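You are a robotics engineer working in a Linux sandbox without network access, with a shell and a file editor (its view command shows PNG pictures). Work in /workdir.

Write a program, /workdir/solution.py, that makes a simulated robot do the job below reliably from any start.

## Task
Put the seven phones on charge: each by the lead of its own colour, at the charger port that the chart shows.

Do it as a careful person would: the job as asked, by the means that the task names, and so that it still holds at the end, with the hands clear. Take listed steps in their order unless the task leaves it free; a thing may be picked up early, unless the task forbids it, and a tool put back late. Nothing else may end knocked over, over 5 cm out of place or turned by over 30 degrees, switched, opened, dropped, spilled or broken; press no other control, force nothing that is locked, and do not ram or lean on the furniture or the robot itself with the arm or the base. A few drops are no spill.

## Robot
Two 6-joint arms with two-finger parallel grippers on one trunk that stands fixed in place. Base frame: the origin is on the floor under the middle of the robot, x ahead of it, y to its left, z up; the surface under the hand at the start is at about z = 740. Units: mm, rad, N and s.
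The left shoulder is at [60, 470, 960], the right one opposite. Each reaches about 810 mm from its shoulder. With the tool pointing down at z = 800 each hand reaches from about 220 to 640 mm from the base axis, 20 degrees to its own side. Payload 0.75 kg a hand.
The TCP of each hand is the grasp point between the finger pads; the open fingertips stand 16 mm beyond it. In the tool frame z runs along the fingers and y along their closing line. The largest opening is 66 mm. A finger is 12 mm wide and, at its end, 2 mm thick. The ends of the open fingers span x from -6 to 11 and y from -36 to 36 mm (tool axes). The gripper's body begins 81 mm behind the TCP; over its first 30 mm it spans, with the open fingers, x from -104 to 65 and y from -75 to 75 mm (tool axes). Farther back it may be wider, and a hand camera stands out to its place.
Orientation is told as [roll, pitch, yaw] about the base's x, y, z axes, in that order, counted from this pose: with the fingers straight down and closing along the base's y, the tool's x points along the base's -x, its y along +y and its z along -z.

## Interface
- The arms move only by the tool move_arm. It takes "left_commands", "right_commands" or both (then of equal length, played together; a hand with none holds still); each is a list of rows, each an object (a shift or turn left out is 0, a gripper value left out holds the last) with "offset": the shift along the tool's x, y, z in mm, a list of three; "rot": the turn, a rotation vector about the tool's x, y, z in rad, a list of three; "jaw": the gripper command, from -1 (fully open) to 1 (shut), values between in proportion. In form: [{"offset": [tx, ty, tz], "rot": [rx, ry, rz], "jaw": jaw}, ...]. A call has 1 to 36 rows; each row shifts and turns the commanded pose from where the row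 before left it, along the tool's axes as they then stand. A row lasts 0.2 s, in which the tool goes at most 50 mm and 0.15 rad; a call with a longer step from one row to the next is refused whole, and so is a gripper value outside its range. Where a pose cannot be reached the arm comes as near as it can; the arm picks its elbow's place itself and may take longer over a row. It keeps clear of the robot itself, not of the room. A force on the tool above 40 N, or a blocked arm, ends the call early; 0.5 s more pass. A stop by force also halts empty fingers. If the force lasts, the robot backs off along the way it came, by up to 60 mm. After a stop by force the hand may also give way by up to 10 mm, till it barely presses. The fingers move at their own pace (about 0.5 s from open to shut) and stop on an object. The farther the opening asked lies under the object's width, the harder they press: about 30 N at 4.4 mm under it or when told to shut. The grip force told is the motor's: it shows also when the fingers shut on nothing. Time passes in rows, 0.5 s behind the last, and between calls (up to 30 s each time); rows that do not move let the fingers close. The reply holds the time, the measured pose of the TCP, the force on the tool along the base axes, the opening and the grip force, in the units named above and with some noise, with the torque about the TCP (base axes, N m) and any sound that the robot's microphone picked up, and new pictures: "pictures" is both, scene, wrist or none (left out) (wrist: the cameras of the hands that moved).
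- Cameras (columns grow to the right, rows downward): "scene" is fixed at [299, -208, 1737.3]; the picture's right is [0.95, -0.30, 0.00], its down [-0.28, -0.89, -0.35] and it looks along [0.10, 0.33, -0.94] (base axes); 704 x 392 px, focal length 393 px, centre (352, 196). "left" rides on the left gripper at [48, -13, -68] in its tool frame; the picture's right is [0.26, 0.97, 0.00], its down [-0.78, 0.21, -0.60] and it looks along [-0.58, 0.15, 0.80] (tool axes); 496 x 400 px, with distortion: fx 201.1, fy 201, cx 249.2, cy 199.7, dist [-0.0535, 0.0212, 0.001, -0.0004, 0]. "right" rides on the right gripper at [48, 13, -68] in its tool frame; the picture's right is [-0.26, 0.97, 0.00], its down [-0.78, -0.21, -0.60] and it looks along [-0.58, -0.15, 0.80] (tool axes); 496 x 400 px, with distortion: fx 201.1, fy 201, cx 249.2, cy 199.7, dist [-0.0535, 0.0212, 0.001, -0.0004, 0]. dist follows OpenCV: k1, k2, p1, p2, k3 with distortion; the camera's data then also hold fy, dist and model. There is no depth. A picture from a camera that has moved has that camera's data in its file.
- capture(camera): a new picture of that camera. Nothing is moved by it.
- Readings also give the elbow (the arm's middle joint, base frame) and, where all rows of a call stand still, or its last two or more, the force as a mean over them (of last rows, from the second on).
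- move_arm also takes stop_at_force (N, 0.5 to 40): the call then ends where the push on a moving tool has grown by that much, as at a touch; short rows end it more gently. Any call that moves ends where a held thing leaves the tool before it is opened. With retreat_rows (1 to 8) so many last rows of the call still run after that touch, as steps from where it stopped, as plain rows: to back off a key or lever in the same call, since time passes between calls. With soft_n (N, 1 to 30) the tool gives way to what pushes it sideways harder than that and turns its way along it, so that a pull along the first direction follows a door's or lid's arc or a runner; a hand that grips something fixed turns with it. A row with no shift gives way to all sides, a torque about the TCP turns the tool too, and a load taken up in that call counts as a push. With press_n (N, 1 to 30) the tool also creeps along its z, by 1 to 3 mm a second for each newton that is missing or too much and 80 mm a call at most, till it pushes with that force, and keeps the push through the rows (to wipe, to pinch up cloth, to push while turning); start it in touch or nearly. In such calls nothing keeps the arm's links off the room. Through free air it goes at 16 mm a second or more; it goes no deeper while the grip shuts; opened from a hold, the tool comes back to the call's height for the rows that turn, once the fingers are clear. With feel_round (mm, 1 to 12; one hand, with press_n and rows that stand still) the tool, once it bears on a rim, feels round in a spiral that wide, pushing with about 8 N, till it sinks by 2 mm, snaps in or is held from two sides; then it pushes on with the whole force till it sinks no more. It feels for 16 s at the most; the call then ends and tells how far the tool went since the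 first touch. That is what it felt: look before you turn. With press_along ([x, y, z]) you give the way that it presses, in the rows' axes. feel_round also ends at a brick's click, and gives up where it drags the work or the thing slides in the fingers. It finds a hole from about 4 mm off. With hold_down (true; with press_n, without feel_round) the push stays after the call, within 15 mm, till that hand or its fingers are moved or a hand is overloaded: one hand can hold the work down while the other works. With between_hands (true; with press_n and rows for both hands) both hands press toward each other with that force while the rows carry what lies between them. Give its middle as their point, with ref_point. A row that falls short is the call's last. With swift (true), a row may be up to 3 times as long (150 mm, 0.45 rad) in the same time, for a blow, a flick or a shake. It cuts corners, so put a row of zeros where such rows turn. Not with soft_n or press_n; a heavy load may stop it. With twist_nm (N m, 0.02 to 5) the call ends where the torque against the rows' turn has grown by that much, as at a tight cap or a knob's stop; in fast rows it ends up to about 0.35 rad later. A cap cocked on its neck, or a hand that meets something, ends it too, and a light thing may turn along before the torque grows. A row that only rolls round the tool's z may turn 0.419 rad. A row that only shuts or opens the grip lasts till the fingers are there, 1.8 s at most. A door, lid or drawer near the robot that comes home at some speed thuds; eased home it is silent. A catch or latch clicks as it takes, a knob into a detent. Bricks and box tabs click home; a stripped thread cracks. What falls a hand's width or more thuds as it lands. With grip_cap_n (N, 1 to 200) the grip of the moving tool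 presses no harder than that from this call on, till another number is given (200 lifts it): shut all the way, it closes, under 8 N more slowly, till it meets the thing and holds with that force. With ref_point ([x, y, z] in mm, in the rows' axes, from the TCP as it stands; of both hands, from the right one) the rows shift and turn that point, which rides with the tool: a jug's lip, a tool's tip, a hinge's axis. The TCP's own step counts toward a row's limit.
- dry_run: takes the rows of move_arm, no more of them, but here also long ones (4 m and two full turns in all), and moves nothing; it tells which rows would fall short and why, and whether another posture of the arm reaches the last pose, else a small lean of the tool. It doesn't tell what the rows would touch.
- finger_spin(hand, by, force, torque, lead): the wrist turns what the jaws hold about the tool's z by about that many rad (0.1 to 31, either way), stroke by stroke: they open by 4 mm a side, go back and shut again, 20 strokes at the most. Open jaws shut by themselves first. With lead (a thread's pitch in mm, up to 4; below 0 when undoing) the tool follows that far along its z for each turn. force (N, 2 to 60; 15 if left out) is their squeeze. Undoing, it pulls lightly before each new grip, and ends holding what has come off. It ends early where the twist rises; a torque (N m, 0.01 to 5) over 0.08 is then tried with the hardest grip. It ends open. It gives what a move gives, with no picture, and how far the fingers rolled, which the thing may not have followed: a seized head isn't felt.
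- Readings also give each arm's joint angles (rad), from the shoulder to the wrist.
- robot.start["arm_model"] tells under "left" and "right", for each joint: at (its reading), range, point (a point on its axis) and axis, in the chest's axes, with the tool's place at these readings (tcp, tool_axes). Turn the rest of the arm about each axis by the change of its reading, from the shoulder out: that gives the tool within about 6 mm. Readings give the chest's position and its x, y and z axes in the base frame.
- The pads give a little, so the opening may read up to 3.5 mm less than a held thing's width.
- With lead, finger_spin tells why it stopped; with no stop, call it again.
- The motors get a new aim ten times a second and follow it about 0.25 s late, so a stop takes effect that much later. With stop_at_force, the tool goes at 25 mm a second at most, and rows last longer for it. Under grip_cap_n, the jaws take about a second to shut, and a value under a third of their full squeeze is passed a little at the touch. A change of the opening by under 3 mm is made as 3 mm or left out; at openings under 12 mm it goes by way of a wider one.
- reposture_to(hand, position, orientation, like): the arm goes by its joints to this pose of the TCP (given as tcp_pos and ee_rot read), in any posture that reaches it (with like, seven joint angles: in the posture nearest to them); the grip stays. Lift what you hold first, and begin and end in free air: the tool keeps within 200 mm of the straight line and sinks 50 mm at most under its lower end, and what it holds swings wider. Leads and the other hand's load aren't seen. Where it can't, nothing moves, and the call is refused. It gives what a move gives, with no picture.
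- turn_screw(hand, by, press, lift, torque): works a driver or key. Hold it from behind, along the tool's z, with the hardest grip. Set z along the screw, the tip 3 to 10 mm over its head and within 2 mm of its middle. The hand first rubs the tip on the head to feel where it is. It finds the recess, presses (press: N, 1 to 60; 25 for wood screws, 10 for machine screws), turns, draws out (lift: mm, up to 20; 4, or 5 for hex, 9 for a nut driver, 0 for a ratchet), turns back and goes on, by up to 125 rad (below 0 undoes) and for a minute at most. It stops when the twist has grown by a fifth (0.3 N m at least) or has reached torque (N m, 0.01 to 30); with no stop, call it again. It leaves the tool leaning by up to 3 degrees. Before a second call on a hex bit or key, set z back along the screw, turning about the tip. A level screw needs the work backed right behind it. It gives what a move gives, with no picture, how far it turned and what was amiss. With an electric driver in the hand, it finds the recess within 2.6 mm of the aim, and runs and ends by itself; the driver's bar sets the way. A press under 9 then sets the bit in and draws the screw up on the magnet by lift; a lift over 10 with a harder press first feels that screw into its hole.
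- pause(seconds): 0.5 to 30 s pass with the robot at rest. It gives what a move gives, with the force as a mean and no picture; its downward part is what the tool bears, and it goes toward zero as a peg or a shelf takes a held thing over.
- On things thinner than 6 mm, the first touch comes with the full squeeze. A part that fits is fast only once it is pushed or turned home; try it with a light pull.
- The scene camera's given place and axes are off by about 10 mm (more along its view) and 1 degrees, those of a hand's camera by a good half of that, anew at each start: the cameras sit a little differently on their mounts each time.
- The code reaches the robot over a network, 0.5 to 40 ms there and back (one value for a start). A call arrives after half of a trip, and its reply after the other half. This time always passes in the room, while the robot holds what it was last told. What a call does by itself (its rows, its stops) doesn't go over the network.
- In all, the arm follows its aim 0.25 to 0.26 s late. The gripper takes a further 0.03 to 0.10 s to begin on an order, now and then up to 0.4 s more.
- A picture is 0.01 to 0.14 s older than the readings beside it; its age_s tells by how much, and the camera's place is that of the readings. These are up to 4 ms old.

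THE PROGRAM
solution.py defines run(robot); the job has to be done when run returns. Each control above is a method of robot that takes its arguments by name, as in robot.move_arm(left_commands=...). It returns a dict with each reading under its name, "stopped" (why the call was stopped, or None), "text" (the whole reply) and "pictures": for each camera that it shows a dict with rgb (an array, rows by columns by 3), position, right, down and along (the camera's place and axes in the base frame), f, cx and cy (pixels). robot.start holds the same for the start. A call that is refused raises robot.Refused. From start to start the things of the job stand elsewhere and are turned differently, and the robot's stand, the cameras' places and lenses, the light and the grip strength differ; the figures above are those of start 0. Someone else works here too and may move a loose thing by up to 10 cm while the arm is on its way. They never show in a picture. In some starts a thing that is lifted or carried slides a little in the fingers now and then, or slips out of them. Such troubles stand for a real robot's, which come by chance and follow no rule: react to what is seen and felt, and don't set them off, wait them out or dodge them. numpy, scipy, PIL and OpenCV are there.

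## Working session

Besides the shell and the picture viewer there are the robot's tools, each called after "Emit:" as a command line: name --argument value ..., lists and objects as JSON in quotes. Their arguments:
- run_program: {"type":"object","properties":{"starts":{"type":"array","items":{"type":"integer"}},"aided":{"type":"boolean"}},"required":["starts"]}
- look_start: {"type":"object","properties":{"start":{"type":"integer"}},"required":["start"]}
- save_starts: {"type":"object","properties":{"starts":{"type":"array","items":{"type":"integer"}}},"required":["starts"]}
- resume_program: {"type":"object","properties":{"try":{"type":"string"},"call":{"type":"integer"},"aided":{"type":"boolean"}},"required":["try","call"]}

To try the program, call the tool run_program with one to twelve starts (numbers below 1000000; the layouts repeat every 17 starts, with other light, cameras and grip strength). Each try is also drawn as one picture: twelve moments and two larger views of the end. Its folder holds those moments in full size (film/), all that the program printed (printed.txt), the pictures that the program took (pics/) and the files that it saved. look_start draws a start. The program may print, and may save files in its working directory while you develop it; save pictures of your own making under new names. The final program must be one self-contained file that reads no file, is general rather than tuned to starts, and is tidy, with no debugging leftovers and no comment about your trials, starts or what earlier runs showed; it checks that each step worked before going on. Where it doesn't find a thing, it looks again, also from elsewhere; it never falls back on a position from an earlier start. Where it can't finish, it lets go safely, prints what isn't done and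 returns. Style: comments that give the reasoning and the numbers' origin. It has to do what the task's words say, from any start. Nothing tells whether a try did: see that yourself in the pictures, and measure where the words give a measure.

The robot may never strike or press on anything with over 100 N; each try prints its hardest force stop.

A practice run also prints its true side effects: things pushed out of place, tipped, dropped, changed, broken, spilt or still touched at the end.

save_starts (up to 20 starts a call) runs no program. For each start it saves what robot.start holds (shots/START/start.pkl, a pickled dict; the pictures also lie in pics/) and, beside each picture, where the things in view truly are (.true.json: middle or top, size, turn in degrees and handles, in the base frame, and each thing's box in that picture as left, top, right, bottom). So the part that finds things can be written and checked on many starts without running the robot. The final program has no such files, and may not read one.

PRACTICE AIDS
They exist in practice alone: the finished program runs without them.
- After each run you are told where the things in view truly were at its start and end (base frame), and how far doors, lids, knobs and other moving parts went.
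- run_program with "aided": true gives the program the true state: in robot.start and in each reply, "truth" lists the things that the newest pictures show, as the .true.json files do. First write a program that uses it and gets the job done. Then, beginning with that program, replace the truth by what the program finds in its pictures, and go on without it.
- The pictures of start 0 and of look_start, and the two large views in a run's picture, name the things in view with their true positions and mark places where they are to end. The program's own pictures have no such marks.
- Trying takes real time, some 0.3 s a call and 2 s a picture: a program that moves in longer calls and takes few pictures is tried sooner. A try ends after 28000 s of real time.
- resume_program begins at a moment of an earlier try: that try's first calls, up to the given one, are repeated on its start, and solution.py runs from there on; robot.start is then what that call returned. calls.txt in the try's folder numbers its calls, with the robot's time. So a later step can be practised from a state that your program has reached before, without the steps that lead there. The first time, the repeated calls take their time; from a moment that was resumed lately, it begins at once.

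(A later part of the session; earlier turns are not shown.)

```bash
cd /workdir; cat src/e_hold.py src/g_run.py
```

```text
# ---------------------------------------------------------------- one plug in one hand

FINGERTIP = np.array([[-0.4, 0, 16], [9.3, 0, 16]])  # its front and rear corner, tool frame
CARRY_Z = 78.0  # just clear of the phones: the higher a plug goes, the more it tugs at other leads
ROAM_Z = 85.0  # for empty fingertips: over the phones and the cords that hang from them
GAP = 5.5  # from finger to plug before the grip: twice the hand's error, yet little room for a cord

End = namedtuple("End", "colour plug")
# The fingers lean forward by `lean` and meet the lead `back` mm behind the plug's shoulder.
Grip = namedtuple("Grip", "arm lean back")


def hand_at(plug, pose, grip):
    """The hand that grips a plug in this pose, with the fingertips as low as its underside."""
    hand = aim([0, 0, 0], grip.lean, pose.heading)
    tips, spot = hand(FINGERTIP), pose(-grip.back * X)
    under = pose(-min(grip.back, plug.length) * X)[2] - plug.height / 2
    # Heights from one picture are up to 3 mm off, so a plug that seems so near a top lies on it.
    top = CHARGER_TOP if spot[0] > 0 and under > CHARGER_TOP - 5 else 0
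    return hand.shifted(np.r_[spot[:2] - tips.mean(0)[:2], max(under - 3, top) - tips[:, 2].min()])


def hand_points(opening):
    """Points on the outside of the fingers, the camera and the gripper's body (tool frame)."""
    up = np.arange(0, 84, 4.0)[:, None]
    finger = np.vstack([[x, opening / 2 + 2.1, 16] + up * [slope, 0.44, -1]
                        for x, slope in ((-0.4, -0.37), (4.5, -0.08), (9.3, 0.2))])
    return np.vstack([finger, finger * [1, -1, 1], np.mgrid[35:66:10, -36:37:12, -56:-55].reshape(3, -1).T,
                      np.mgrid[-104:66:13, -75:76:15, -81:-80].reshape(3, -1).T])


def clearance(points, columns):
    """How far the points stay from upright columns, each given as its x range, y range and top."""
    x, y, z = points.T[..., None]
    near, far, right, left, top = np.transpose(columns)
    return np.max([near - x, x - far, right - y, y - left, z - top], 0).min()


class Hold:
    """A plug between the fingers; `inside` is its pose in the hand's frame."""

    def __init__(self, end, grip, pose):
        self.end, self.grip, self.inside = end, grip, grip.arm.hand.inv() @ pose
        self.arm, self.plug = grip.arm, end.plug
        self.snaps = np.inf  # how many had been heard when this plug came to its mouth
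        self.square()

    def square(self):
        """The fingers centre and square a plug, and leave the rest of its pose as it was."""
        square = aim([0, 0, 0], self.grip.lean).inv()
        self.inside = square.moved(self.inside.minus(square) * [1, 0, 1, 0, 1, 0])

    @property
    def home(self):
        """A plug snaps audibly as it latches; neither its depth nor the force tells that as surely."""
        return self.arm.snaps > self.snaps

    @property
    def lie(self):
        """How the plug lies between the fingers, by their opening; None if that fits no side of it."""
        # The pads give by about half a millimetre. Corner to corner a plug is 1.5 mm wider than flat;
        # a cord caught beside it adds more than two, and the other kind of plug differs by four.
        width = self.arm.opening + 0.6
        if -1.3 < width - self.plug.width < 2:
            return "flat" if width < self.plug.width + 0.7 else "on edge"
        return "on its side" if abs(width + 0.5 - self.plug.height) < 1 else None

    @property
    def askew(self):
        return self.plug is not BARE and self.lie in ("on edge", "on its side")

    @property
    def tip(self):
        return (self.arm.hand @ self.inside)(self.plug.tongue * X)

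    def hand_for(self, tip):
        """The hand pose that holds the plug level and straight with its tip at this point."""
        return Pose(p=tip - self.plug.tongue * X) @ self.inside.inv()

    def check(self):
        if self.lie not in ("flat", "on edge"):
            raise Trouble(f"the fingers are {self.arm.opening} mm apart, which is not the plug's width")

    def lift(self, columns, height=CARRY_Z):
        """Draws the plug back from whatever is over it, and raises it."""
        pose, half = self.arm.hand @ self.inside, self.plug.width / 2
        body = pose(np.mgrid[-self.plug.length:self.plug.tongue:8j, -half:half:3j, 0:1].reshape(3, -1).T)
        back = next((b for b in range(0, 60, 5) if clearance(body - b * X, columns) > 3), 60)
        if back:
            self.arm.nudge(-back * X + Z)
        self.arm.nudge(max(height - pose.p[2], 0) * Z, pace=15)

    def lay_down(self, pose, height, rolls):
        hand = hand_at(self.plug, pose, self.grip)
        self.arm.travel(hand.shifted(height * Z))
        for roll in rolls:
            rolled = pose @ Pose(turn(roll * X)) @ pose.inv() @ hand
            rolled = rolled.shifted((5 - rolled(hand_points(self.plug.width + 2 * GAP))[:, 2].min()) * Z)
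            if self.arm.ease(rolled) > 0 and abs(self.arm.needs(rolled) - self.arm.q).max() < 1.2:
                hand = rolled
                break
        self.arm.go(hand.shifted(10 * Z))
        self.arm.nudge((hand.p[2] + 2 - self.arm.hand.p[2]) * Z)

    def measure(self):
        """Finds the plug between the fingers, and the hand before the station, in the last picture."""
        arm = self.arm
        self.check()
        picture = arm.picture()
        near = finger_mask(picture, arm.mount, arm.opening, [np.sign(arm.mount.p[1])])
        # The fingers leave it free only to slide and pivot in their own plane, unless a twisted cord
        # had rolled it and they have caught it corner to corner, which is 25 degrees off flat.
        rolls, play = ((-25, 0, 25), 7) if self.askew else ((0,), 1)
        if not self.askew:
            self.square()  # a push may have set it flat
        prior = spread(3, 0.3, 3, play * DEG, 5 * DEG, play * DEG)
        fit = fit_plug(picture, arm.mount, *self.end, self.inside, prior, hidden=near)
        if fit.share < (0.95 if self.askew else 0.75):
            slips = [self.inside @ Pose(turn(np.array([roll, pitch, 0]) * DEG), (shift - self.grip.back) * X)
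                     @ Pose(p=self.grip.back * X) for roll in rolls for pitch in (-15, 0, 15) for shift in (-4, 4)]
            # Seen end on, a plug's outline fits almost anywhere, so a large pivot has to fit clearly better.
            fit = max([fit] + [fit_plug(picture, arm.mount, *self.end, slip, prior, 8, near) for slip in slips],
                      key=lambda f: f.share - overspill(picture, arm.mount, *self.end, f.pose)
                      - 0.3 * abs((self.inside.inv() @ f.pose).minus(Pose())[4]))
        note('  measure', fit.share, len(fit.seated), (self.inside.inv() @ fit.pose).minus(Pose()) * SC, arm.opening)  #dev
        snap(picture, arm.mount, self.plug, fit.pose)  #dev
        if fit.share < 0.6:
            raise Trouble("the plug cannot be made out between the fingers")
        self.inside = fit.pose
        if self.inside.inv()(FINGERTIP)[:, 0].max() > -2:
            raise Trouble("the fingers are too far forward for the plug to go home")
        c = arm.hand  #dev
        fit = arm.locate(picture, covered=picture.cover([(arm.mount.inv() @ self.inside)(body_corners(self.plug, 1))]))
        note('  locate', fit and (fit.share, len(fit.seated), arm.hand.minus(c) * SC))  #dev

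    def line_up(self, mouth):
        """Brings the tip up to the mouth, until it touches or is 3 mm in."""
        arm = self.arm
        arm.go(self.hand_for(mouth - 19 * X), pace=10, look=True)
        self.measure()
        # While all joints keep turning one way their friction stays the same, so small
        # corrections are followed; once one reverses, the hand sticks for millimetres.
        for gap in (14, 10, 7, 5, 3.5, 2.5):
            arm.nudge((mouth - gap * X - self.tip) * [1, 0.6, 0.6])
            note('  gap', gap, self.tip - mouth, arm.force)  #dev
        # The force reading is mostly friction, so the touch shows as the hand falling behind.
        lag = 0.0
        while lag < 2.0 and self.tip[0] < mouth[0] + 3:
            before = self.tip[0]
            arm.nudge(X + (mouth - self.tip) * [0, 0.6, 0.6])
            lag = max(0.0, lag + 1 - (self.tip[0] - before))
            note('  feel', lag, self.tip - mouth, arm.force)  #dev

    def push(self, mouth, jab):
        """Pushes straight in, ever harder, until the plug latches or is seen to miss; then relaxes."""
        arm, touch, free, tongue = self.arm, self.tip, self.arm.command, self.plug.tongue
        force, aside, missed, bottomed = 0.0, np.zeros(3), False, False
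        while force < 38 and not (bottomed or missed):
            # The latch takes a millimetre early, where the plug can still swing; one more step ends that.
            bottomed, near_stop = self.home, np.linalg.norm(arm.force) > 33
            if bottomed and near_stop:
                break
            # Friction can bring the reading to the robot's 40 N stop before the push is enough.
            # That stop acts a quarter second late, so one larger step still takes effect.
            force += jab if near_stop else 4 if bottomed else 2
            # Pivoting between the pads, the plug would buckle sideways unless the hand is held to its line.
            aside = 0.8 * aside + 0.6 * (touch - self.tip) * [0, 1, 1]
            pushing = free.shifted(arm.in_base(aside + (self.tip - touch) * X))
            try:
                arm.finish(arm.rows_to(pushing.moved(arm.give(self.inside(tongue * X), force * X)), 20, 1))
            except Trouble:
                missed = True
            note('  push', force, self.tip - mouth, arm.force, self.home, missed)  #dev
            depth = self.tip[0] - mouth[0]
            missed |= abs(self.tip - touch)[1:].max() > 3 or depth > tongue + 4.5 or force >= 18 and depth < 0.5
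        arm.finish(arm.rows_to(free.shifted(arm.in_base((self.tip - touch - 2) * X)), 10))
        note('  relaxed', self.tip - mouth, arm.force, self.home)  #dev

    def pull(self):
        """Pulls straight back, ever harder, until the plug is out of its mouth."""
        arm, start, free, pops = self.arm, self.tip, self.arm.command, self.arm.pops
        for force in range(4, 41, 3):
            # The arm gives way round its shoulder, so a straight line slackens the pull; a plain
            # shift of 0.7 mm for each newton stands in for a third of it and makes up for that.
            pulling = free.shifted(arm.in_base((self.tip - start - 0.7 * force) * X))
            try:
                arm.finish(arm.rows_to(pulling.moved(arm.give(self.inside.p, -0.65 * force * X)), 20, 1))
            except Trouble:
                break
            note('  pull', force, self.tip - start, arm.force, arm.pops > pops)  #dev
            if arm.pops > pops or start[0] - self.tip[0] > self.plug.tongue:
                break
        out = arm.pops > pops or start[0] - self.tip[0] > self.plug.tongue
        arm.finish(arm.rows_to(free.shifted(arm.in_base(-30 * out * X)), 10))
        if not out:
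            self.snaps = -1  # what holds against such a pull is latched
            raise Trouble("the plug does not come out")

    def insert(self, mouth, detour):
        """detour: how far aside to come down, because a cord hangs over the mouth."""
        arm = self.arm
        # Coming down close to the station keeps the cords of other leads behind the plug.
        arm.travel(self.hand_for((mouth - 38 * X + detour * Y) * [1, 1, 0] + CARRY_Z * Z))
        if detour:
            arm.go(self.hand_for(mouth - 30 * X + detour * Y + 5 * Z))
        # From any higher, a narrow plug would show against its phone's rim, which has the same colour.
        above = 0 if self.plug is NARROW else 5 if detour else 12
        arm.go(self.hand_for(mouth - 33 * X + above * Z), look=True)
        self.snaps = arm.snaps
        # The mouth's chamfer catches about a millimetre, so that is the step of the search.
        for k, aside in enumerate((0 * Z, Z, -Z, 2 * Z, 1.2 * Y, -1.2 * Y, -2 * Z)):
            self.measure()
            self.line_up(mouth + aside)
            self.push(mouth + aside, min(8 + 4 * k, 16))
            if self.home:
                return
            note('  MISSED')  #dev
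            arm.nudge((mouth[0] - 33 - self.tip[0]) * X, look=True)
        raise Trouble("the plug does not go in")


def run(robot):
    robot = Spy(robot)  #dev
    job = Job(robot)
    if RESUME: load_job(job, RESUME)  #dev
    if RESUME or job.attempt(job.prepare) or job.attempt(job.prepare):  #dev
    #final if job.attempt(job.prepare) or job.attempt(job.prepare):
        job.attempt(job.work) or job.attempt(job.work)
    dump(robot.start)  #dev
    for arm in job.arms:
        try:
            job.park(arm)
        except Trouble as trouble:
            print(f"While parking, {trouble}.")
    left = [f"the {plug.name} {colour} plug" for colour in COLOURS for plug in (WIDE, NARROW)
            if End(colour, plug) not in job.seated]
    print("Not plugged in: " + ", ".join(left) + "." if left else "All seven phones are on charge.")
```

```bash
cd /workdir; cat src/d_arm.py src/c_hand.py
```

```text
# ---------------------------------------------------------------- the arms

DOWN = np.diag([-1.0, 1.0, -1.0])  # the tool's axes with the fingers straight down
PALM = np.array([[x, y, -81.0] for x in (-104, 65) for y in (-75, 75)])  # where the gripper's body begins
JOINTS = [0, 1, 3, 4, 5, 6]  # the third of the seven readings belongs to no joint


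def aim(point, lean, heading=0.0):
    """A hand pose whose fingers lean forward from straight down and face along `heading`."""
    return Pose(turn(heading * Z) @ turn(-lean * Y) @ DOWN, point)


class Chain:
    """One arm's kinematics, from the robot's own model."""

    def __init__(self, start, side):
        model = start["arm_model"][side]
        chest = np.array(start["chest position"])
        self.at = np.array(model["at"])[JOINTS]
        self.limits = np.array(model["range"])[JOINTS]
        self.points = np.array(model["point"])[JOINTS] + chest
        self.axes = unit(np.array(model["axis"])[JOINTS])
        self.tool = Pose(Rotation.from_matrix(np.array(model["tool_axes"]).T).as_matrix(), model["tcp"] + chest)

    def forward(self, q):
        """Tool pose and its Jacobian."""
        link, points, axes = Pose(), [], []
        for point, axis, R in zip(self.points, self.axes, turn(self.axes * (q - self.at)[:, None])):
            points.append(link(point))
            axes.append(link.R @ axis)
            link = link @ Pose(R, point - R @ point)
        tool = link @ self.tool
        return tool, np.vstack([np.cross(axes, tool.p - np.array(points)).T, np.array(axes).T])

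    def solve(self, pose, q):
        """Joint angles near q that give this pose, or None."""
        q = np.array(q, float)
        for _ in range(40):
            tool, J = self.forward(q)
            step = np.linalg.lstsq(J, pose.minus(tool), rcond=None)[0]
            if abs(step).max() < 1e-6:
                return q
            q += step * min(1, 0.4 / abs(step).max())
        return None

    def posture(self, pose):
        """The one set of joint angles for this pose with the elbow up and the wrist bent its usual way."""
        away = pose.p - self.points[0]
        turned = self.axes[0, 2] * np.arctan2(away[1], away[0])
        q = self.solve(pose, [turned, 0.6, 1.6, -0.5, 0.8, turned + 0.5])
        if q is not None and np.sin(q[4]) < 0:
            q = self.solve(pose, q * [1, 1, 1, 1, -1, 1] + [0, 0, 0, np.pi, 0, np.pi])
        if q is None:
            return None
        q = (q + np.pi) % (2 * np.pi) - np.pi
        return q if ((q > self.limits[:, 0] + 0.02) & (q < self.limits[:, 1] - 0.02)).all() else None


class Arm:
    """Moves one hand in the station's frame and learns, from every picture, where it truly is.

    A Kalman filter holds the station's place in the base frame (x, y, z, yaw), the six joints'
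    zero errors, what is left of the camera mount's error, and a small local error (gear play)
    that fades as the hand moves on.
    """
    STATIC = np.r_[100, 100, 4, 0.2, np.array([1.2, 0.6, 0.6, 3.5, 2, 3.5]) * DEG, [0.7] * 3, [0.3 * DEG] * 3]
    LOCAL = np.r_[[0.5] * 3, [0.15 * DEG] * 3]
    STIFFNESS = 1e3 * np.array([76, 220, 232, 58, 120, 20])  # N mm per rad, from torque and lag in a push

    def __init__(self, robot, side):
        self.robot, self.side = robot, side
        self.sign = 1 if side == "left" else -1
        self.chain = Chain(robot.start, side)
        self.mount = nominal_mount(side)
        self.state = np.r_[500.0, 100.0, TABLE_Z, np.zeros(19)]  # a rough middle of the table
        self.doubt = np.diag(np.r_[self.STATIC, self.LOCAL] ** 2)
        self.q = self.wood = None
        self.snaps = self.pops = 0  # plugs heard to latch and to come out while this arm moved
        self.read(robot.start)
        self.command = self.told

    def read(self, reply):
        def own(name):
            return np.array(reply[f"{self.side}_{name}"], float)
        self.told = Pose(Rotation.from_euler("xyz", own("ee_rot")).as_matrix() @ DOWN, own("tcp_pos"))
        # Joint readings come in steps of 0.1 degree, 1 mm at the hand; the pose reads ten times finer.
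        coarse = own("joint angles")[JOINTS]
        tool, J = self.chain.forward(coarse)
        weighted = J.T @ spread([0.05] * 3, [0.03 * DEG] * 3)
        q = coarse + np.linalg.solve(weighted @ J + spread([0.1 * DEG] * 6), weighted @ self.told.minus(tool))
        if self.q is not None:
            keep = np.r_[np.ones(16), np.full(6, np.exp(-abs(q - self.q).sum() / 0.3))]
            self.state *= keep
            self.doubt = self.doubt * np.outer(keep, keep) + np.diag(np.r_[np.zeros(16), self.LOCAL ** 2] * (1 - keep ** 2))
        self.q, self.reply = q, reply
        self.opening, self.force = float(own("opening")), own("force")
        self.snaps += (reply.get("heard") or "").count("snap")
        self.pops += (reply.get("heard") or "").count("pop")

    @staticmethod
    def station_in_base(state):
        return Pose(turn(state[3] * Z), state[:3])

    def in_base(self, vector):
        return turn(self.state[3] * Z) @ vector

    def camera_at(self, q, state):
        tool = self.chain.forward(q + state[4:10])[0]
        return (self.station_in_base(state).inv() @ tool @ self.mount.moved(state[10:16])).moved(state[16:])

    @property
    def camera(self):
        return self.camera_at(self.q, self.state)

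    @property
    def hand(self):
        return self.camera @ self.mount.inv()

    def joints_for(self, hand):
        """The readings at which the fingers would truly have this pose, or None."""
        camera = (hand @ self.mount).moved(-self.state[16:])
        q = self.chain.posture(self.station_in_base(self.state) @ camera @ self.mount.moved(self.state[10:16]).inv())
        return None if q is None else q - self.state[4:10]

    # ---- seeing

    def picture(self):
        picture = Picture(self.reply["pictures"][self.side])
        picture.fingers = finger_mask(picture, self.mount, self.opening)
        self.wood = wood_in(picture) if self.wood is None else self.wood
        picture.balanced = picture.rgb if self.wood is None else (picture.rgb * WOOD / self.wood).astype(np.float32)
        return picture

    def camera_slopes(self):
        camera = self.camera
        return slopes(lambda step: self.camera_at(self.q, self.state + step).minus(camera), len(self.state))

    def learn(self, fit):
        """Takes in a measured camera pose."""
        before = self.state
        noise = np.linalg.inv(fit.information + spread([1e3] * 3, [10] * 3))
        for _ in range(3):
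            H = self.camera_slopes()
            gain = self.doubt @ H.T @ np.linalg.inv(H @ self.doubt @ H.T + noise)
            self.state = before + gain @ (fit.pose.minus(self.camera) + H @ (self.state - before))
        self.doubt = self.doubt - gain @ H @ self.doubt

    def locate(self, picture, afresh=False, covered=0):
        """Matches the station to the picture and learns from it. Returns the fit, or None."""
        hidden = cv2.dilate(picture.fingers | covered, np.ones((7, 7)))

        def usable(camera, edges, uv):
            return ~behind_charger(camera.p, edges.points) & (sample(hidden, uv) == 0)

        H = self.camera_slopes()
        doubt = H @ self.doubt @ H.T
        if afresh:
            guesses = search_station(picture, self.told @ self.mount, hidden)
            prior = spread([20] * 3, [3 * DEG] * 3)
        else:
            draws = np.random.default_rng(0).multivariate_normal(np.zeros(6), doubt, 12)
            guesses = [self.camera] + [self.camera.moved(1.5 * draw) for draw in draws]
            prior = np.linalg.inv(9 * doubt)
        fits, views = [], [(picture, picture.value, STATION, usable)]
        for guess in guesses:
            fits.append(fit_edges(views, guess, prior, (5, 4, 3, 2, 2, 1.5, 1.5), glare=True))
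            if fits[-1].share > 0.8 and not afresh:
                break
        # A right match seats over 80 % of the edges that leads do not cover, a wrong one under half.
        fit = max(fits, key=lambda f: len(f.seated), default=None)
        if fit is None or fit.share < 0.55 or len(fit.seated) < 25:
            return None
        self.learn(fit)
        return fit

    # ---- moving

    def rows_to(self, pose, pace=35.0, count=1):
        """Rows that take the command straight to this base-frame pose at `pace` mm a row."""
        start, change, rows = self.command, pose.minus(self.command), []
        count = max(count, int(np.ceil(max(np.linalg.norm(change[:3]) / pace, np.linalg.norm(change[3:]) / 0.12))))
        for k in range(1, count + 1):
            # The robot keeps only tenths of a millimetre of a row, so the rest is carried on.
            step = self.command.inv() @ start.moved(change * k / count)
            offset, rot = step.p.round(1), turn_vector(step.R).round(3)
            rows.append({"offset": offset.tolist(), "rot": rot.tolist()})
            self.command = self.command @ Pose(turn(rot), offset)
        return rows

    def play(self, rows, look, **options):
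        for first in range(0, len(rows), 36):
            if look and first + 36 >= len(rows):
                options["pictures"] = "wrist"
            try:
                self.read(self.robot.move_arm(**{f"{self.side}_commands": rows[first:first + 36]}, **options))
                stop = self.reply["stopped"]
            except self.robot.Refused as refusal:
                stop = refusal
            if stop:
                self.command = self.told
                raise Trouble(stop)

    def finish(self, rows, opening=None, look=False, **options):
        """Plays the rows, with the fingers going to `opening` on the way, and comes to rest."""
        # A picture is older than its readings, so the arm must stand still before it is taken.
        rows = rows + [{}, {}]
        if opening is not None:
            rows[0]["jaw"] = 1 - opening / 33
        self.play(rows, look, **options)

    def needs(self, hand):
        q = self.joints_for(hand)
        if q is None:
            raise Trouble(f"the {self.side} hand cannot reach {hand.p.round()}")
        return q

    def go(self, hand, pace=20.0, **more):
        """Straight to this hand pose."""
        q = self.needs(hand)
        if abs(q - self.q)[3] > 1.2:  # so near its dead point the wrist cannot keep up with a straight line
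            return self.swing(q, **more)
        self.finish(self.rows_to(self.chain.forward(q)[0], pace), **more)
        self.check_arrival()

    def check_arrival(self):
        # Near its own body the robot stops short without saying so, and takes further rows from there.
        # Sag and friction alone make up to 20 mm and 0.05 rad.
        short = self.command.minus(self.told)
        if np.linalg.norm(short[:3]) > 35 or np.linalg.norm(short[3:]) > 0.2:
            # A hand that is held back by a cord, on the other hand, still has its aim.
            if np.linalg.norm(self.force) < 20:
                self.command = self.told
            raise Trouble(f"the {self.side} hand stopped short")

    def swing(self, q, pace=32.0, **more):
        """To these joint angles by the joints, which never folds the wrist through its dead point."""
        start = self.chain.solve(self.command, self.q)
        start = self.q if start is None else start
        goal = self.chain.forward(q)[0].p
        count = int(max(abs(q - start).max() / 0.12, np.linalg.norm(goal - self.command.p) / pace)) + 1
        floor, rows = min(goal[2], self.command.p[2]), []
        for k in range(1, count + 1):
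            # The joints' way is an arc, which must not sag toward the table.
            pose = self.chain.forward(start + (q - start) * k / count)[0]
            rows += self.rows_to(pose.shifted(max(floor - pose.p[2], 0) * Z), 45.0)
        self.finish(rows, **more)
        self.check_arrival()

    def travel(self, hand, **more):
        self.swing(self.needs(hand), **more)

    def nudge(self, shift, pace=10.0, **more):
        """Shifts the command, and so keeps what earlier nudges did against the joints' friction."""
        self.finish(self.rows_to(self.command.shifted(self.in_base(shift)), pace, 2), **more)

    def descend(self, hand):
        """From just above this pose: down in short steps, each correcting the last. Returns whether it got there."""
        for height, gain in ((11, 0.8), (7.5, 0.6), (4, 0.5), (0.7, 0.4)):
            self.nudge((hand.p + height * Z - self.hand.p) * [gain, gain, 1])
            note('  down', height, self.hand.minus(hand) * SC, self.force)  #dev
        return self.hand.p[2] < hand.p[2] + 3.5  # a cord's thickness would be 4

    def rise(self):
        """Up to where the fingertips pass 25 mm over the phones."""
        if self.hand.p[2] < 100:
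            self.nudge((105 - self.hand.p[2]) * Z, pace=20)

    def grip(self, opening, look=False):
        self.finish([{}], opening, look)

    def ease(self, hand):
        """Degrees to spare at this pose before the wrist's dead point, a joint's stop or a straight elbow."""
        q = self.joints_for(hand)
        if q is None:
            return -np.inf
        # The robot's stand stops a low hand where its camera comes to x = 200 or its body to x = 130.
        tool = self.chain.forward(q)[0]
        if tool.p[2] < TABLE_Z + 85 and min(tool(self.mount.p)[0] - 200, tool(PALM)[:, 0].min() - 130) < 15:
            return -np.inf
        stops = np.minimum(q - self.chain.limits[:, 0], self.chain.limits[:, 1] - q).min()
        return min(q[4] - 8 * DEG, 2 * (stops - 2 * DEG), (q[2] - 30 * DEG) / 2, (130 * DEG - abs(q[3])) / 3) / DEG

    def give(self, point, force):
        """How far the command must lie beyond the hand (base frame) to push with `force` at its `point`."""
        tool, J = self.chain.forward(self.q)
        force = self.in_base(force)
        return J @ (J.T @ np.r_[force, np.cross(tool.R @ point, force)] / self.STIFFNESS)


class Trouble(Exception):
    """A step did not work out."""


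# ---------------------------------------------------------------- the hand as its camera sees it

def nominal_mount(side):
    """The hand camera in the tool frame, as the robot's description gives it."""
    s = 1 if side == "left" else -1
    axes = np.array([[0.256 * s, 0.9667, 0], [-0.7756, 0.2054 * s, -0.597], [-0.5771, 0.1527 * s, 0.8023]])
    return Pose(Rotation.from_matrix(axes.T).as_matrix(), [47.6, -12.8 * s, -67.9])


def finger_edges(side, opening):
    """The straight stretches of the fingers' outline in the tool frame (measured in pictures)."""
    edges = Edges()
    for s in (1, -1):
        def at(x, y, z):
            return np.array([x, s * (y + opening / 2 - 0.12), z])
        # The camera sits over one finger, whose inner side shows only when it is wide open.
        if (s == 1) == (side == "left") or opening > 60:
            edges.line(at(-0.42, 0, 16), at(-18.73, 5.1, -34), [-1, -s, 0], 25)
            edges.line(at(1.5, 0, 16), at(7, 0, 16), [0, -s, 1], 5)
        edges.line(at(9.29, 2.14, 16), at(15.27, 15.29, -14), [1, 0, 1], 20)
    return edges


# Two convex solids round a finger's blade and knuckle, with y counted from its inner face.
FINGER = [np.array([[-0.4, -0.1, 16], [9.3, -0.1, 16], [9.3, 2, 16], [-24, 7, -50], [19.7, 4.9, -23.8],
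                    [17.8, 20, -27.3], [20.7, 28.1, -43.5], [-30.8, 75, -37.5]]),
          np.array([[10, 9, -22.3], [11.8, 24.5, -32.4], [28.1, 7, -48.4], [32.1, 21.4, -55], [-33, 85, -55],
                    [-21.2, 5.8, -55], [4, 28, -24.7], [25.9, 28.8, -43.9], [-20, 8, -90], [-30, 85, -90]])]


def finger_mask(picture, mount, opening, sides=(1, -1)):
    view = mount.inv()
    return picture.cover([view((part + opening / 2 * Y) * [1, s, 1]) for part in FINGER for s in sides])


def fit_mount(side, shots):
    """Where the camera really sits on the hand, from (picture, opening) pairs; None if unsure."""
    nominal = nominal_mount(side)
    views = [(picture, picture.value, finger_edges(side, opening), None) for picture, opening in shots]
    shifts = np.mgrid[-16:17:2, -16:17:2, -18:19:3].reshape(3, -1).T
    score = -1e-4 * (shifts ** 2).sum(1)
    for picture, image, edges, _ in views:
        _, normal, _ = edges.project(picture, nominal)
        uv = picture.pixels(nominal.inv()(edges.points - shifts[:, None]))
        tone = cv2.GaussianBlur(np.log(image + 20), (0, 0), 2)
        score = score + (sample(tone, uv + 4 * normal) - sample(tone, uv - 4 * normal)).mean(1)
    fits = [fit_edges(views, nominal.shifted(shifts[i]), spread([8] * 3, [0.6 * DEG] * 3), (8, 6, 4, 3, 2, 2, 1.5))
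            for i in np.argsort(-score)[:3]]
    best = max(fits, key=lambda fit: fit.share)
    return best.pose if best.share > 0.7 else None
```

```bash
cd /workdir; cat src/c_plugs.py
```

```text
# ---------------------------------------------------------------- colours and plugs

# The leads' colours in a picture that is balanced so that the table's wood reads WOOD.
WOOD = np.array([200.0, 165.0, 110.0])
COLOURS = {"red": (200, 64, 60), "white": (237, 237, 237), "green": (76, 156, 88), "yellow": (226, 192, 62),
           "blue": (68, 108, 195), "purple": (135, 88, 174), "orange": (228, 116, 58)}


def tint(rgb):
    """Place on the colour wheel, the same in light and shade."""
    r, g, b = np.moveaxis(np.asarray(rgb, np.float32), -1, 0)
    return np.stack([r - g, (r + g - 2 * b) / 3 ** 0.5], -1) / (r + g + b + 10)[..., None]


def wood_in(picture):
    """The table's colour in this picture, or None if little of it shows."""
    r, g, b = picture.rgb.reshape(-1, 3).T
    wood = (r > 0.98 * g) & (r < 1.45 * g) & (g > 1.2 * b) & (g < 2 * b) & (b > 35)
    if wood.mean() < 0.1:
        return None
    # Overexposed, the wood has only its blue left to tell how bright it is.
    colour = np.median(picture.rgb.reshape(-1, 3)[wood], 0)
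    return np.where(colour < CLIPPED, colour, WOOD * colour[2] / WOOD[2])


def unlikeness(picture, rgb, palest=0.72, deepest=1.5, brightest=1.1):
    """How far each pixel lies from a colour. Sheen pales that and shade deepens it, along a ray on the wheel."""
    # A clipped channel may be as bright as this colour would have it, going by the other channels.
    mended, spoilt = picture.balanced.copy(), picture.value >= CLIPPED
    pixels, sound = mended[spoilt], picture.rgb[spoilt] < CLIPPED
    light = np.minimum((pixels * sound).sum(1) / (sound @ rgb + 1e-6), brightest)
    mended[spoilt] = np.maximum(pixels, ~sound * np.outer(light, rgb))
    here, ray = tint(mended), tint(rgb)
    depth = np.clip(here @ ray / (ray @ ray + 1e-6), palest, deepest)
    return np.hypot(here[..., 0] - depth * ray[0], here[..., 1] - depth * ray[1])


def likeness(picture, colour):
    """From -1 to 1: how surely each pixel has this colour."""
    if not picture.likeness:
        distances = {name: unlikeness(picture, rgb) for name, rgb in COLOURS.items()}
        distances["wood"] = unlikeness(picture, WOOD, 0.85, 1.2, 1.4)
        for name, rgb in COLOURS.items():
            margin = np.min([far for rival, far in distances.items() if rival != name], 0) - distances[name]
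            # Black things have any tint, and bare metal has that of white.
            lit = (picture.balanced.max(-1) / max(rgb) - (0.45 if name == "white" else 0.25)) / 0.1
            picture.likeness[name] = np.clip(np.minimum(margin / 0.05, lit), -1, 1).astype(np.float32)
    return picture.likeness[colour]


def lead_likeness(picture, colour):
    """The same, less what only passes for this lead: bare tongues, and other leads' rims blurred into the wood."""
    like = likeness(picture, colour).copy()
    rims = {"orange": ["red"], "purple": ["blue"], "white": ["blue", "purple", "green"], "yellow": ["green"]}
    for other in rims.get(colour, []):
        like[cv2.dilate(likeness(picture, other), np.ones((5, 5))) > np.maximum(like - 0.9, -0.3)] = -1
    if colour == "white":
        _, labels, boxes, _ = cv2.connectedComponentsWithStats((like > 0).astype(np.uint8))
        like[(boxes[:, 2:4].max(1) < 18)[labels]] = -1
    return like


# A plug's frame: the origin is where the tongue leaves the body, x runs out along the tongue.
# The bodies are boxes with rounded edges; sizes in mm as measured in pictures.
Plug = namedtuple("Plug", "name length width height tongue tip_width tip_height")
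WIDE = Plug("wide", 27.3, 16.4, 8.75, 9.0, 12.0, 2.7)
NARROW = Plug("narrow", 25.5, 12.7, 8.0, 6.5, 8.3, 0.7)
BARE = Plug("bare", 0.0, 4.0, 4.0, 0.0, 0.0, 0.0)  # a spot on the cord, for taking hold there
ROOT, TIP = 1, 2  # tags of the edges where the tongue comes into view and where it ends
ROUNDING, SLEEVE, CORD = 1.15, 10.0, 390.0  # edge radius; lengths of the cord's sleeves and of the cord


def corners(low, high):
    return np.array([[x, y, z] for x in (low[0], high[0]) for y in (low[1], high[1]) for z in (low[2], high[2])], float)


def body_corners(plug, grown=0.0):
    half = np.array([0, plug.width / 2, plug.height / 2]) + grown
    return corners(-half - plug.length * X, half)


def plug_outline(plug, eye, without=None):
    """The outline as seen from `eye` (plug frame), less where the cord crosses it and less one tag."""
    edges, axes = Edges(), np.eye(3)
    half = np.array([plug.length, plug.width, plug.height]) / 2 - ROUNDING
    for a, b, c in ((0, 1, 2), (1, 2, 0), (2, 0, 1)):
        for s, t in ((1, 1), (1, -1), (-1, 1), (-1, -1)):
            core = s * half[b] * axes[b] + t * half[c] * axes[c] - plug.length / 2 * X
            view = (eye - core) * (1 - axes[a])
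            lean = ROUNDING / max(np.linalg.norm(view), ROUNDING)
            for side in (1, -1):
                out = lean * unit(view) + side * np.sqrt(1 - lean ** 2) * np.cross(axes[a], unit(view))
                if out[b] * s > 0 and out[c] * t > 0:
                    middle, reach = core + ROUNDING * out, (half[a] - 0.3) * axes[a]
                    edges.line(middle - reach, middle + reach, -out, int(2 * half[a]))
    tip, half = np.array([plug.tongue, 0, plug.tip_height / 2]), plug.tip_width / 2
    # Seen flatly from behind, the body hides the whole tongue.
    sight = tip + (eye - tip) * (plug.height / 2 - tip[2]) / max(eye[2] - tip[2], 1)
    if sight[0] > 0.7:
        edges.tags[(edges.points[:, 0] > -ROUNDING) & (abs(edges.points[:, 1] - sight[1]) < half)] = ROOT
        edges.line(tip - 0.9 * half * Y, tip + 0.9 * half * Y, -X, int(2 * half), tag=TIP)
    rays = unit(eye - edges.points)
    cord = np.outer(np.linspace(-plug.length - SLEEVE - 10, -plug.length - 1, 12), X)
    apart = np.linalg.norm(np.cross(cord[:, None] - edges.points, rays), axis=2).min(0)
    edges.rows = edges.rows[(apart > 4) & (edges.tags != without)]
    return edges


def fit_plug(picture, camera, colour, plug, guess, prior, reach=4.0, hidden=None):
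    """Refines a plug's pose in the frame that `camera` is given in."""
    hidden = cv2.dilate(picture.fingers if hidden is None else hidden, np.ones((3, 3)), iterations=2)

    def eye(pose):
        return pose.inv() @ camera

    def usable(_camera, _edges, uv):
        return sample(hidden, uv) == 0

    # The colour's likeness pulls in from afar; the picture's own edges are then more exact.
    like = 50 * cv2.GaussianBlur(likeness(picture, colour), (0, 0), 1)
    fits = []
    # A bright tongue passes for part of a white body, a dull one does not; both are tried.
    for vague, exact in ((TIP, None), (ROOT, None)) if colour == "white" else ((TIP, TIP),):
        pose = guess
        for image, reaches, without in ((like, (reach, reach), vague), (like, (3, 2), vague),
                                        (picture.balanced, (1.5, 1.5, 1.2), exact)):
            views = [(picture, image, plug_outline(plug, eye(pose).p, without), usable)]
            fit = fit_edges(views, guess, prior, reaches, pose, eye, faint=6.0, bloom=0.15)
            pose = fit.pose
        fits.append(fit)
    return max(fits, key=lambda fit: fit.share)


def overspill(picture, camera, colour, plug, pose):
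    """Along what part of the outline the colour goes on outside it, as when one face passes for the body."""
    eye = pose.inv() @ camera
    uv, inward, _ = plug_outline(plug, eye.p).project(picture, eye)
    return (sample(likeness(picture, colour), uv - 3 * inward) > 0).mean()


class Sighting(namedtuple("Sighting", "score plug pose")):
    @property
    def middle(self):
        return self.pose(-self.plug.length / 2 * X)


def match_body(patch, colour, slant):
    """Score and pose of a plug's middle in a top view of likeness, 1 px to the mm, about its centre."""
    plug = Plug("either", *(np.add(WIDE[1:], NARROW[1:]) / 2))
    matches = []
    for heading in np.arange(0, 360, 10) * DEG:
        pose = Pose(turn(heading * Z)) @ Pose(p=plug.length / 2 * X)

        def shape(points):
            flat = pose(points)[:, :2] - points[:, 2:] * slant
            hull = cv2.convexHull(np.round(8 * (flat[:, ::-1] + 45)).astype(np.int32))
            return cv2.fillConvexPoly(np.zeros((91, 91), np.uint8), hull, 1, shift=3) > 0

        body, rim = shape(body_corners(plug, -1.0)), shape(body_corners(plug, 3.0))
        # The cord tells the back from the front.
        cord = shape(corners([-plug.length - SLEEVE - 5, -1, -1], [-plug.length, 1, 1])) & ~body
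        rim &= ~shape(body_corners(plug, 1.0)) & ~shape(corners([-plug.length - SLEEVE, -4, -3], [0, 4, 3]))
        if colour == "white":
            rim &= ~shape(corners([0, -6, -2], [plug.tongue, 6, 2]))
        kernel = 0.45 * body / body.sum() - 0.4 * rim / rim.sum() + 0.15 * cord / max(cord.sum(), 1)
        score = cv2.matchTemplate(patch, kernel.astype(np.float32), cv2.TM_CCORR)
        i, j = np.unravel_index(np.argmax(score), score.shape)
        matches.append((float(score[i, j]), Pose(pose.R, [i - 15, j - 15, 0])))
    return max(matches, key=lambda match: match[0])


def table_view(picture, camera, points, steep):
    """Pixels of points on the table, and which of them show, at an elevation whose sine is over `steep`."""
    uv = picture.pixels(camera.inv()(points))
    rays = camera.p - points
    return uv, (picture.inside(uv) & (sample(picture.fingers, uv) == 0) & (unit(rays)[..., 2] > steep)
                & (np.linalg.norm(rays, axis=-1) < 380) & ~on_station(camera.p, points))


def shows(picture, camera, colour, plug, pose):
    """Whether the plug's colour fills most of what should show of its top."""
    top = np.mgrid[2 - plug.length:-2:10j, -4:4:5j, 3:4].reshape(3, -1).T
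    uv = picture.pixels(camera.inv()(pose(top)))
    uv = uv[picture.inside(uv) & (sample(picture.fingers, uv) == 0)]
    return len(uv) > 0 and (sample(likeness(picture, colour), uv) > 0).mean() > 0.4


def spot_plugs(picture, camera, colour, kinds, around, level, covered):
    """Plugs of this colour within 170 mm of `around`, best first, on the table or the charger's top."""
    low = around - 170
    x, y = np.mgrid[:340, :340]
    ground = np.stack([x + low[0], y + low[1], np.full(x.shape, level + 4.0)], -1)
    # Flatter than 20 degrees, or from afar, a plug is too few pixels to judge.
    uv, seen = table_view(picture, camera, ground, steep=0.33)
    seen &= sample(covered, uv) == 0
    if level:
        seen &= (ground[..., 0] > -25) & (abs(ground[..., 1]) < CHARGER_HALF + 15)
    like = np.pad(sample(likeness(picture, colour), uv) * seen, 70)
    # Cords are 4 mm thick and vanish under this opening; bodies do not.
    lumps = cv2.morphologyEx((like > 0).astype(np.uint8), cv2.MORPH_OPEN, cv2.getStructuringElement(2, (9, 9)))
    sightings = []
    for _ in range(8):
        if not lumps.any():
            break
        i, j = np.unravel_index(np.argmax(cv2.blur(lumps.astype(np.float32), (15, 15)) * lumps), lumps.shape)
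        middle = np.array([low[0] + i - 70, low[1] + j - 70, level + 4.0])
        ray = camera.p - middle
        score, match = match_body(like[i - 60:i + 61, j - 60:j + 61], colour, ray[:2] / ray[2])
        cv2.circle(lumps, (int(j), int(i)), 12, 0, -1)
        cv2.circle(lumps, (int(j + match.p[1]), int(i + match.p[0])), 20, 0, -1)
        if score > 0.55:
            # Colour bleeds too much to tell the two kinds apart; their edges do it.
            fits = {plug: fit_plug(picture, camera, colour, plug, match.shifted(middle) @ Pose(p=plug.length / 2 * X),
                                   spread(3, 3, 1, 3 * DEG, 3 * DEG, 10 * DEG)) for plug in kinds}
            plug = max(fits, key=lambda kind: fits[kind].share)
            sightings.append(Sighting((score + fits[plug].share) / 2, plug, fits[plug].pose))
    # One body also matches, less well, when it is taken the wrong way round or half off.
    sightings.sort(key=lambda sighting: -sighting.score)
    return [one for k, one in enumerate(sightings) if one.score > 0.55
            and all(np.linalg.norm(one.middle - better.middle) > 14 for better in sightings[:k])]


def trace_cord(picture, camera, colour, start, headings):
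    """The way of a cord over the table, in 5 mm steps, from a point on it for as far as it shows.

    A beam search keeps the smooth ways that stay on the cord's colour; so it goes straight on at crossings.
    """
    # A step on the cord gains 1, one on bare wood loses 0.7, and one where it may be hidden loses little.
    hidden = picture.fingers | (np.max([likeness(picture, other) for other in COLOURS], 0) > 0)
    gains = np.clip(lead_likeness(picture, colour) + 0.3, np.where(hidden, -0.1, -0.7), 1).astype(np.float32)
    gains[[0, -1]] = gains[:, [0, -1]] = -0.1
    start = camera.p + (start - camera.p) * (camera.p[2] - 2) / (camera.p[2] - start[2])
    bends = np.arange(-24, 25, 8) * DEG
    paths, scores = np.tile(start, (len(headings), 1, 1)), np.zeros(len(headings))
    best = 0, paths[0]
    for _ in range(int(CORD / 5)):
        parent = np.repeat(np.arange(len(paths)), len(bends))
        headings = (headings[:, None] + bends).ravel()
        heads = paths[parent, -1] + 5 * np.c_[np.cos(headings), np.sin(headings), 0 * headings]
        walked = (np.linalg.norm(paths[parent] - heads[:, None], axis=2) < 4).any(1)
        gain = np.where(walked, -0.5, sample(gains, picture.pixels(camera.inv()(heads))))
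        scores = scores[parent] + gain - 2 * np.resize(bends, len(heads)) ** 2
        ranked = np.argsort(-scores)
        _, firsts = np.unique(np.c_[heads[:, :2] / 2, headings / 0.2][ranked].round(), axis=0, return_index=True)
        keep = ranked[np.sort(firsts)[:300]]
        paths = np.concatenate([paths[parent[keep]], heads[keep, None]], 1)
        headings, scores = headings[keep], scores[keep]
        if scores[0] > best[0]:
            best = scores[0], paths[0]
    return best[1]


def crossings(picture, camera, colour, way, other):
    """The millimetres along a lead's way at which another lead shows in its stead."""
    fine = np.linspace(way[:-1], way[1:], 5, endpoint=False, axis=1).reshape(-1, 3)
    across = np.cross(Z, unit(np.gradient(fine, axis=0)))
    uv = picture.pixels(camera.inv()(fine + np.array([0, -1, 1])[:, None, None] * across))
    gone = sample(likeness(picture, colour), uv).max(0) < 0
    gone &= picture.inside(uv[0]) & (sample(picture.fingers, uv[0]) == 0)
    return np.flatnonzero(gone & (sample(lead_likeness(picture, other), uv[0]) > 0.2))
```

```bash
cd /workdir; cat dev/devbase.py
```

```text
import pickle, time, os, sys, gzip
np.set_printoptions(suppress=True, linewidth=200, precision=2, legacy='1.25')
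SC=np.r_[1,1,1,57.3,57.3,57.3]
RESUME=None;CAP=1000;OVERVIEW=False;DBG=[];LOG=[];SNAPS=[];NOTE=[];CALL=[0]
class Spy:
    """records every call"""
    def __init__(s,robot): s.robot=robot;s.start=robot.start;s.Refused=robot.Refused;s.n=0
    def __getattr__(s,name):
        f=getattr(s.robot,name)
        def g(**k):
            r=f(**k);s.n+=1;CALL[0]=s.n
            LOG.append(dict(n=s.n,name=name,args=k,r=dict(r,pictures={c:{a:b for a,b in p.items() if a!='rgb'} for c,p in r['pictures'].items()})));return r
        return g
def fmt(x):
    if isinstance(x,(float,np.floating)): return '%.2f'%x
    if isinstance(x,tuple): return '('+' '.join(fmt(y) for y in x)+')'
    return str(x)
def note(*a):
    with open('notes.txt','a') as f: f.write('#%d '%CALL[0]+' '.join(fmt(x) for x in a)+'\n')
def show(pic,cam,items,sc=3,box=None):
    im=cv2.resize(pic.rgb[:,:,::-1],None,fx=sc,fy=sc,interpolation=cv2.INTER_CUBIC).clip(0,255).astype(np.uint8)
    for plug,pose in items:
        e=plug_outline(plug,(pose.inv()@cam).p);uv=pic.pixels(cam.inv()(pose(e.points)))
        for u in uv[::2]: cv2.circle(im,(int((u[0]+.5)*sc),int((u[1]+.5)*sc)),1,(255,255,0) if plug is WIDE else (255,0,255),-1)
        u=pic.pixels(cam.inv()(pose([plug.tongue,0,0])));cv2.circle(im,(int((u[0]+.5)*sc),int((u[1]+.5)*sc)),1,(0,0,255),-1)
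    if box:
        u=pic.pixels(cam.inv()(items[0][1]([-8,0,0])));im=cv2.getRectSubPix(im,(box*sc,box*sc),(float(u[0]*sc),float(u[1]*sc)))
    return im[::-1,::-1].copy()
def snap(pic,cam,plug,pose):
    os.makedirs('snaps',exist_ok=True);im=show(pic,cam,[(plug,pose)],3,100);cv2.putText(im,str(CALL[0]),(3,14),0,.5,(255,255,255),1)
    SNAPS.append(0);cv2.imwrite('snaps/%04d_%d.png'%(CALL[0],len(SNAPS)),im)
def save_job(job,name=None):
    k=lambda e:(e.colour,e.plug.name)
    pickle.dump(dict(arms={a.side:dict(state=a.state,doubt=a.doubt,wood=a.wood,mount=(a.mount.R,a.mount.p),command=(a.command.R,a.command.p)) for a in job.arms},
      parked=[a.side for a in job.parked],seen={k(e):(v.R,v.p) for e,v in job.seen.items()},seated=[k(e) for e in job.seated],unlatched=[k(e) for e in job.unlatched],popped={k(e):v for e,v in job.redone.items()},drags={k(e):v for e,v in job.drags.items()},
      mouths={k(e):v for e,v in job.mouths.items()},current=job.current,untidy=job.untidy,latched=sum(a.snaps-a.pops for a in job.arms),leads={c:(10*v).astype(np.uint8) for c,v in job.leads.items()}),gzip.open(name or 'job%d.pkl'%CALL[0],'wb',1))
def load_job(job,name):
    d=pickle.load((gzip.open if open(name,'rb').read(2)==b'\x1f\x8b' else open)(name,'rb'));E=lambda k:End(k[0],{'wide':WIDE,'narrow':NARROW}[k[1]])
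    for a in job.arms:
        v=d['arms'][a.side];a.state=v['state'];a.doubt=v['doubt'];a.wood=v['wood'];a.mount=Pose(*v['mount']);a.command=Pose(*v['command'])
    job.parked={a for a in job.arms if a.side in d['parked']}
    job.seen={E(k):Pose(*v) for k,v in d['seen'].items()};job.seated={E(k) for k in d['seated']};job.unlatched={E(k) for k in d.get('unlatched',())}
    for a in job.arms: a.snaps=a.pops=0
    job.arms[0].snaps=d.get('latched',len(job.seated))
    job.redone=Counter({E(k):v for k,v in d.get('popped',{}).items()});job.drags=Counter({E(k):v for k,v in d.get('drags',{}).items()})
    job.mouths={E(k):v for k,v in d['mouths'].items()};job.current=d.get('current');job.untidy=d.get('untidy',set());job.leads={c:np.where(v==3,.1,v/10).astype(np.float32) for c,v in d.get('leads',job.leads).items()}
def dump(start=None):
    pickle.dump((start,LOG),open('log.pkl','wb'))
def tru(r,name):
    for t in r.get('truth') or []:
        if t['name']==name: return t['centre'],t['yaw'],t['tilt']
def extra(r):
    return [l for l in r['text'].split('\n') if not l.startswith(('left','right','chest','clock'))]
PORTS=dict(red=2,white=1,green=5,yellow=3,blue=4,purple=7,orange=6);SLOTS=dict(zip('red white green yellow blue purple orange'.split(),range(7)))
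def ortho(pic,cam,z=4.0,sc=1.5,box=(110,-290,330,-330)):
    x,y=np.meshgrid(np.arange(box[0],box[1],-1/sc),np.arange(box[2],box[3],-1/sc),indexing='ij')
    uv=pic.pixels(cam.inv()(np.stack([x,y,np.full_like(x,z)],-1)))
    ok=pic.inside(uv)&(sample(pic.fingers,uv)==0)
    return (sample(pic.rgb,uv)*ok[...,None])[:,:,::-1].clip(0,255).astype(np.uint8)
def overview(job,y=0,label=''):
    if not OVERVIEW: return
    arm,pic=job.overlook(np.array([-150.,y,0]),300)
    im=ortho(pic,arm.camera);cv2.putText(im,'%d %s'%(CALL[0],label),(3,20),0,.7,(255,255,255),2)
    os.makedirs('over',exist_ok=True);cv2.imwrite('over/%04d.png'%CALL[0],im)
MOS={}
def mosaic(arm,p,first,last):
    x,y=np.meshgrid(np.arange(110,-290,-1.),np.arange(450,-450,-1.),indexing='ij');P=np.stack([x,y,np.full_like(x,3)],-1)
    if first: MOS.update(im=np.zeros(x.shape+(3,),np.float32),best=np.zeros(x.shape))
    uv=p.pixels(arm.camera.inv()(P));ok=p.inside(uv)&(sample(p.fingers,uv)==0)
    q=ok/np.linalg.norm(P-arm.camera.p,axis=-1);m=q>MOS['best'];MOS['im'][m]=sample(p.balanced,uv)[m];MOS['best'][m]=q[m]
    if last:
        im=MOS['im'][:,:,::-1].clip(0,255).astype(np.uint8).copy();cv2.putText(im,str(CALL[0]),(3,390),0,.8,(255,255,255),2)
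        os.makedirs('mos',exist_ok=True);cv2.imwrite('mos/%04d.png'%CALL[0],im)
def traced(pic,cam,way):
    im=ortho(pic,cam,2).copy();cv2.putText(im,'%d trace'%CALL[0],(3,20),0,.7,(255,255,255),2)
    for q in way: cv2.circle(im,(int((330-q[1])*1.5),int((110-q[0])*1.5)),1,(0,0,0),-1)
    os.makedirs('over',exist_ok=True);cv2.imwrite('over/%04d.png'%CALL[0],im)
```

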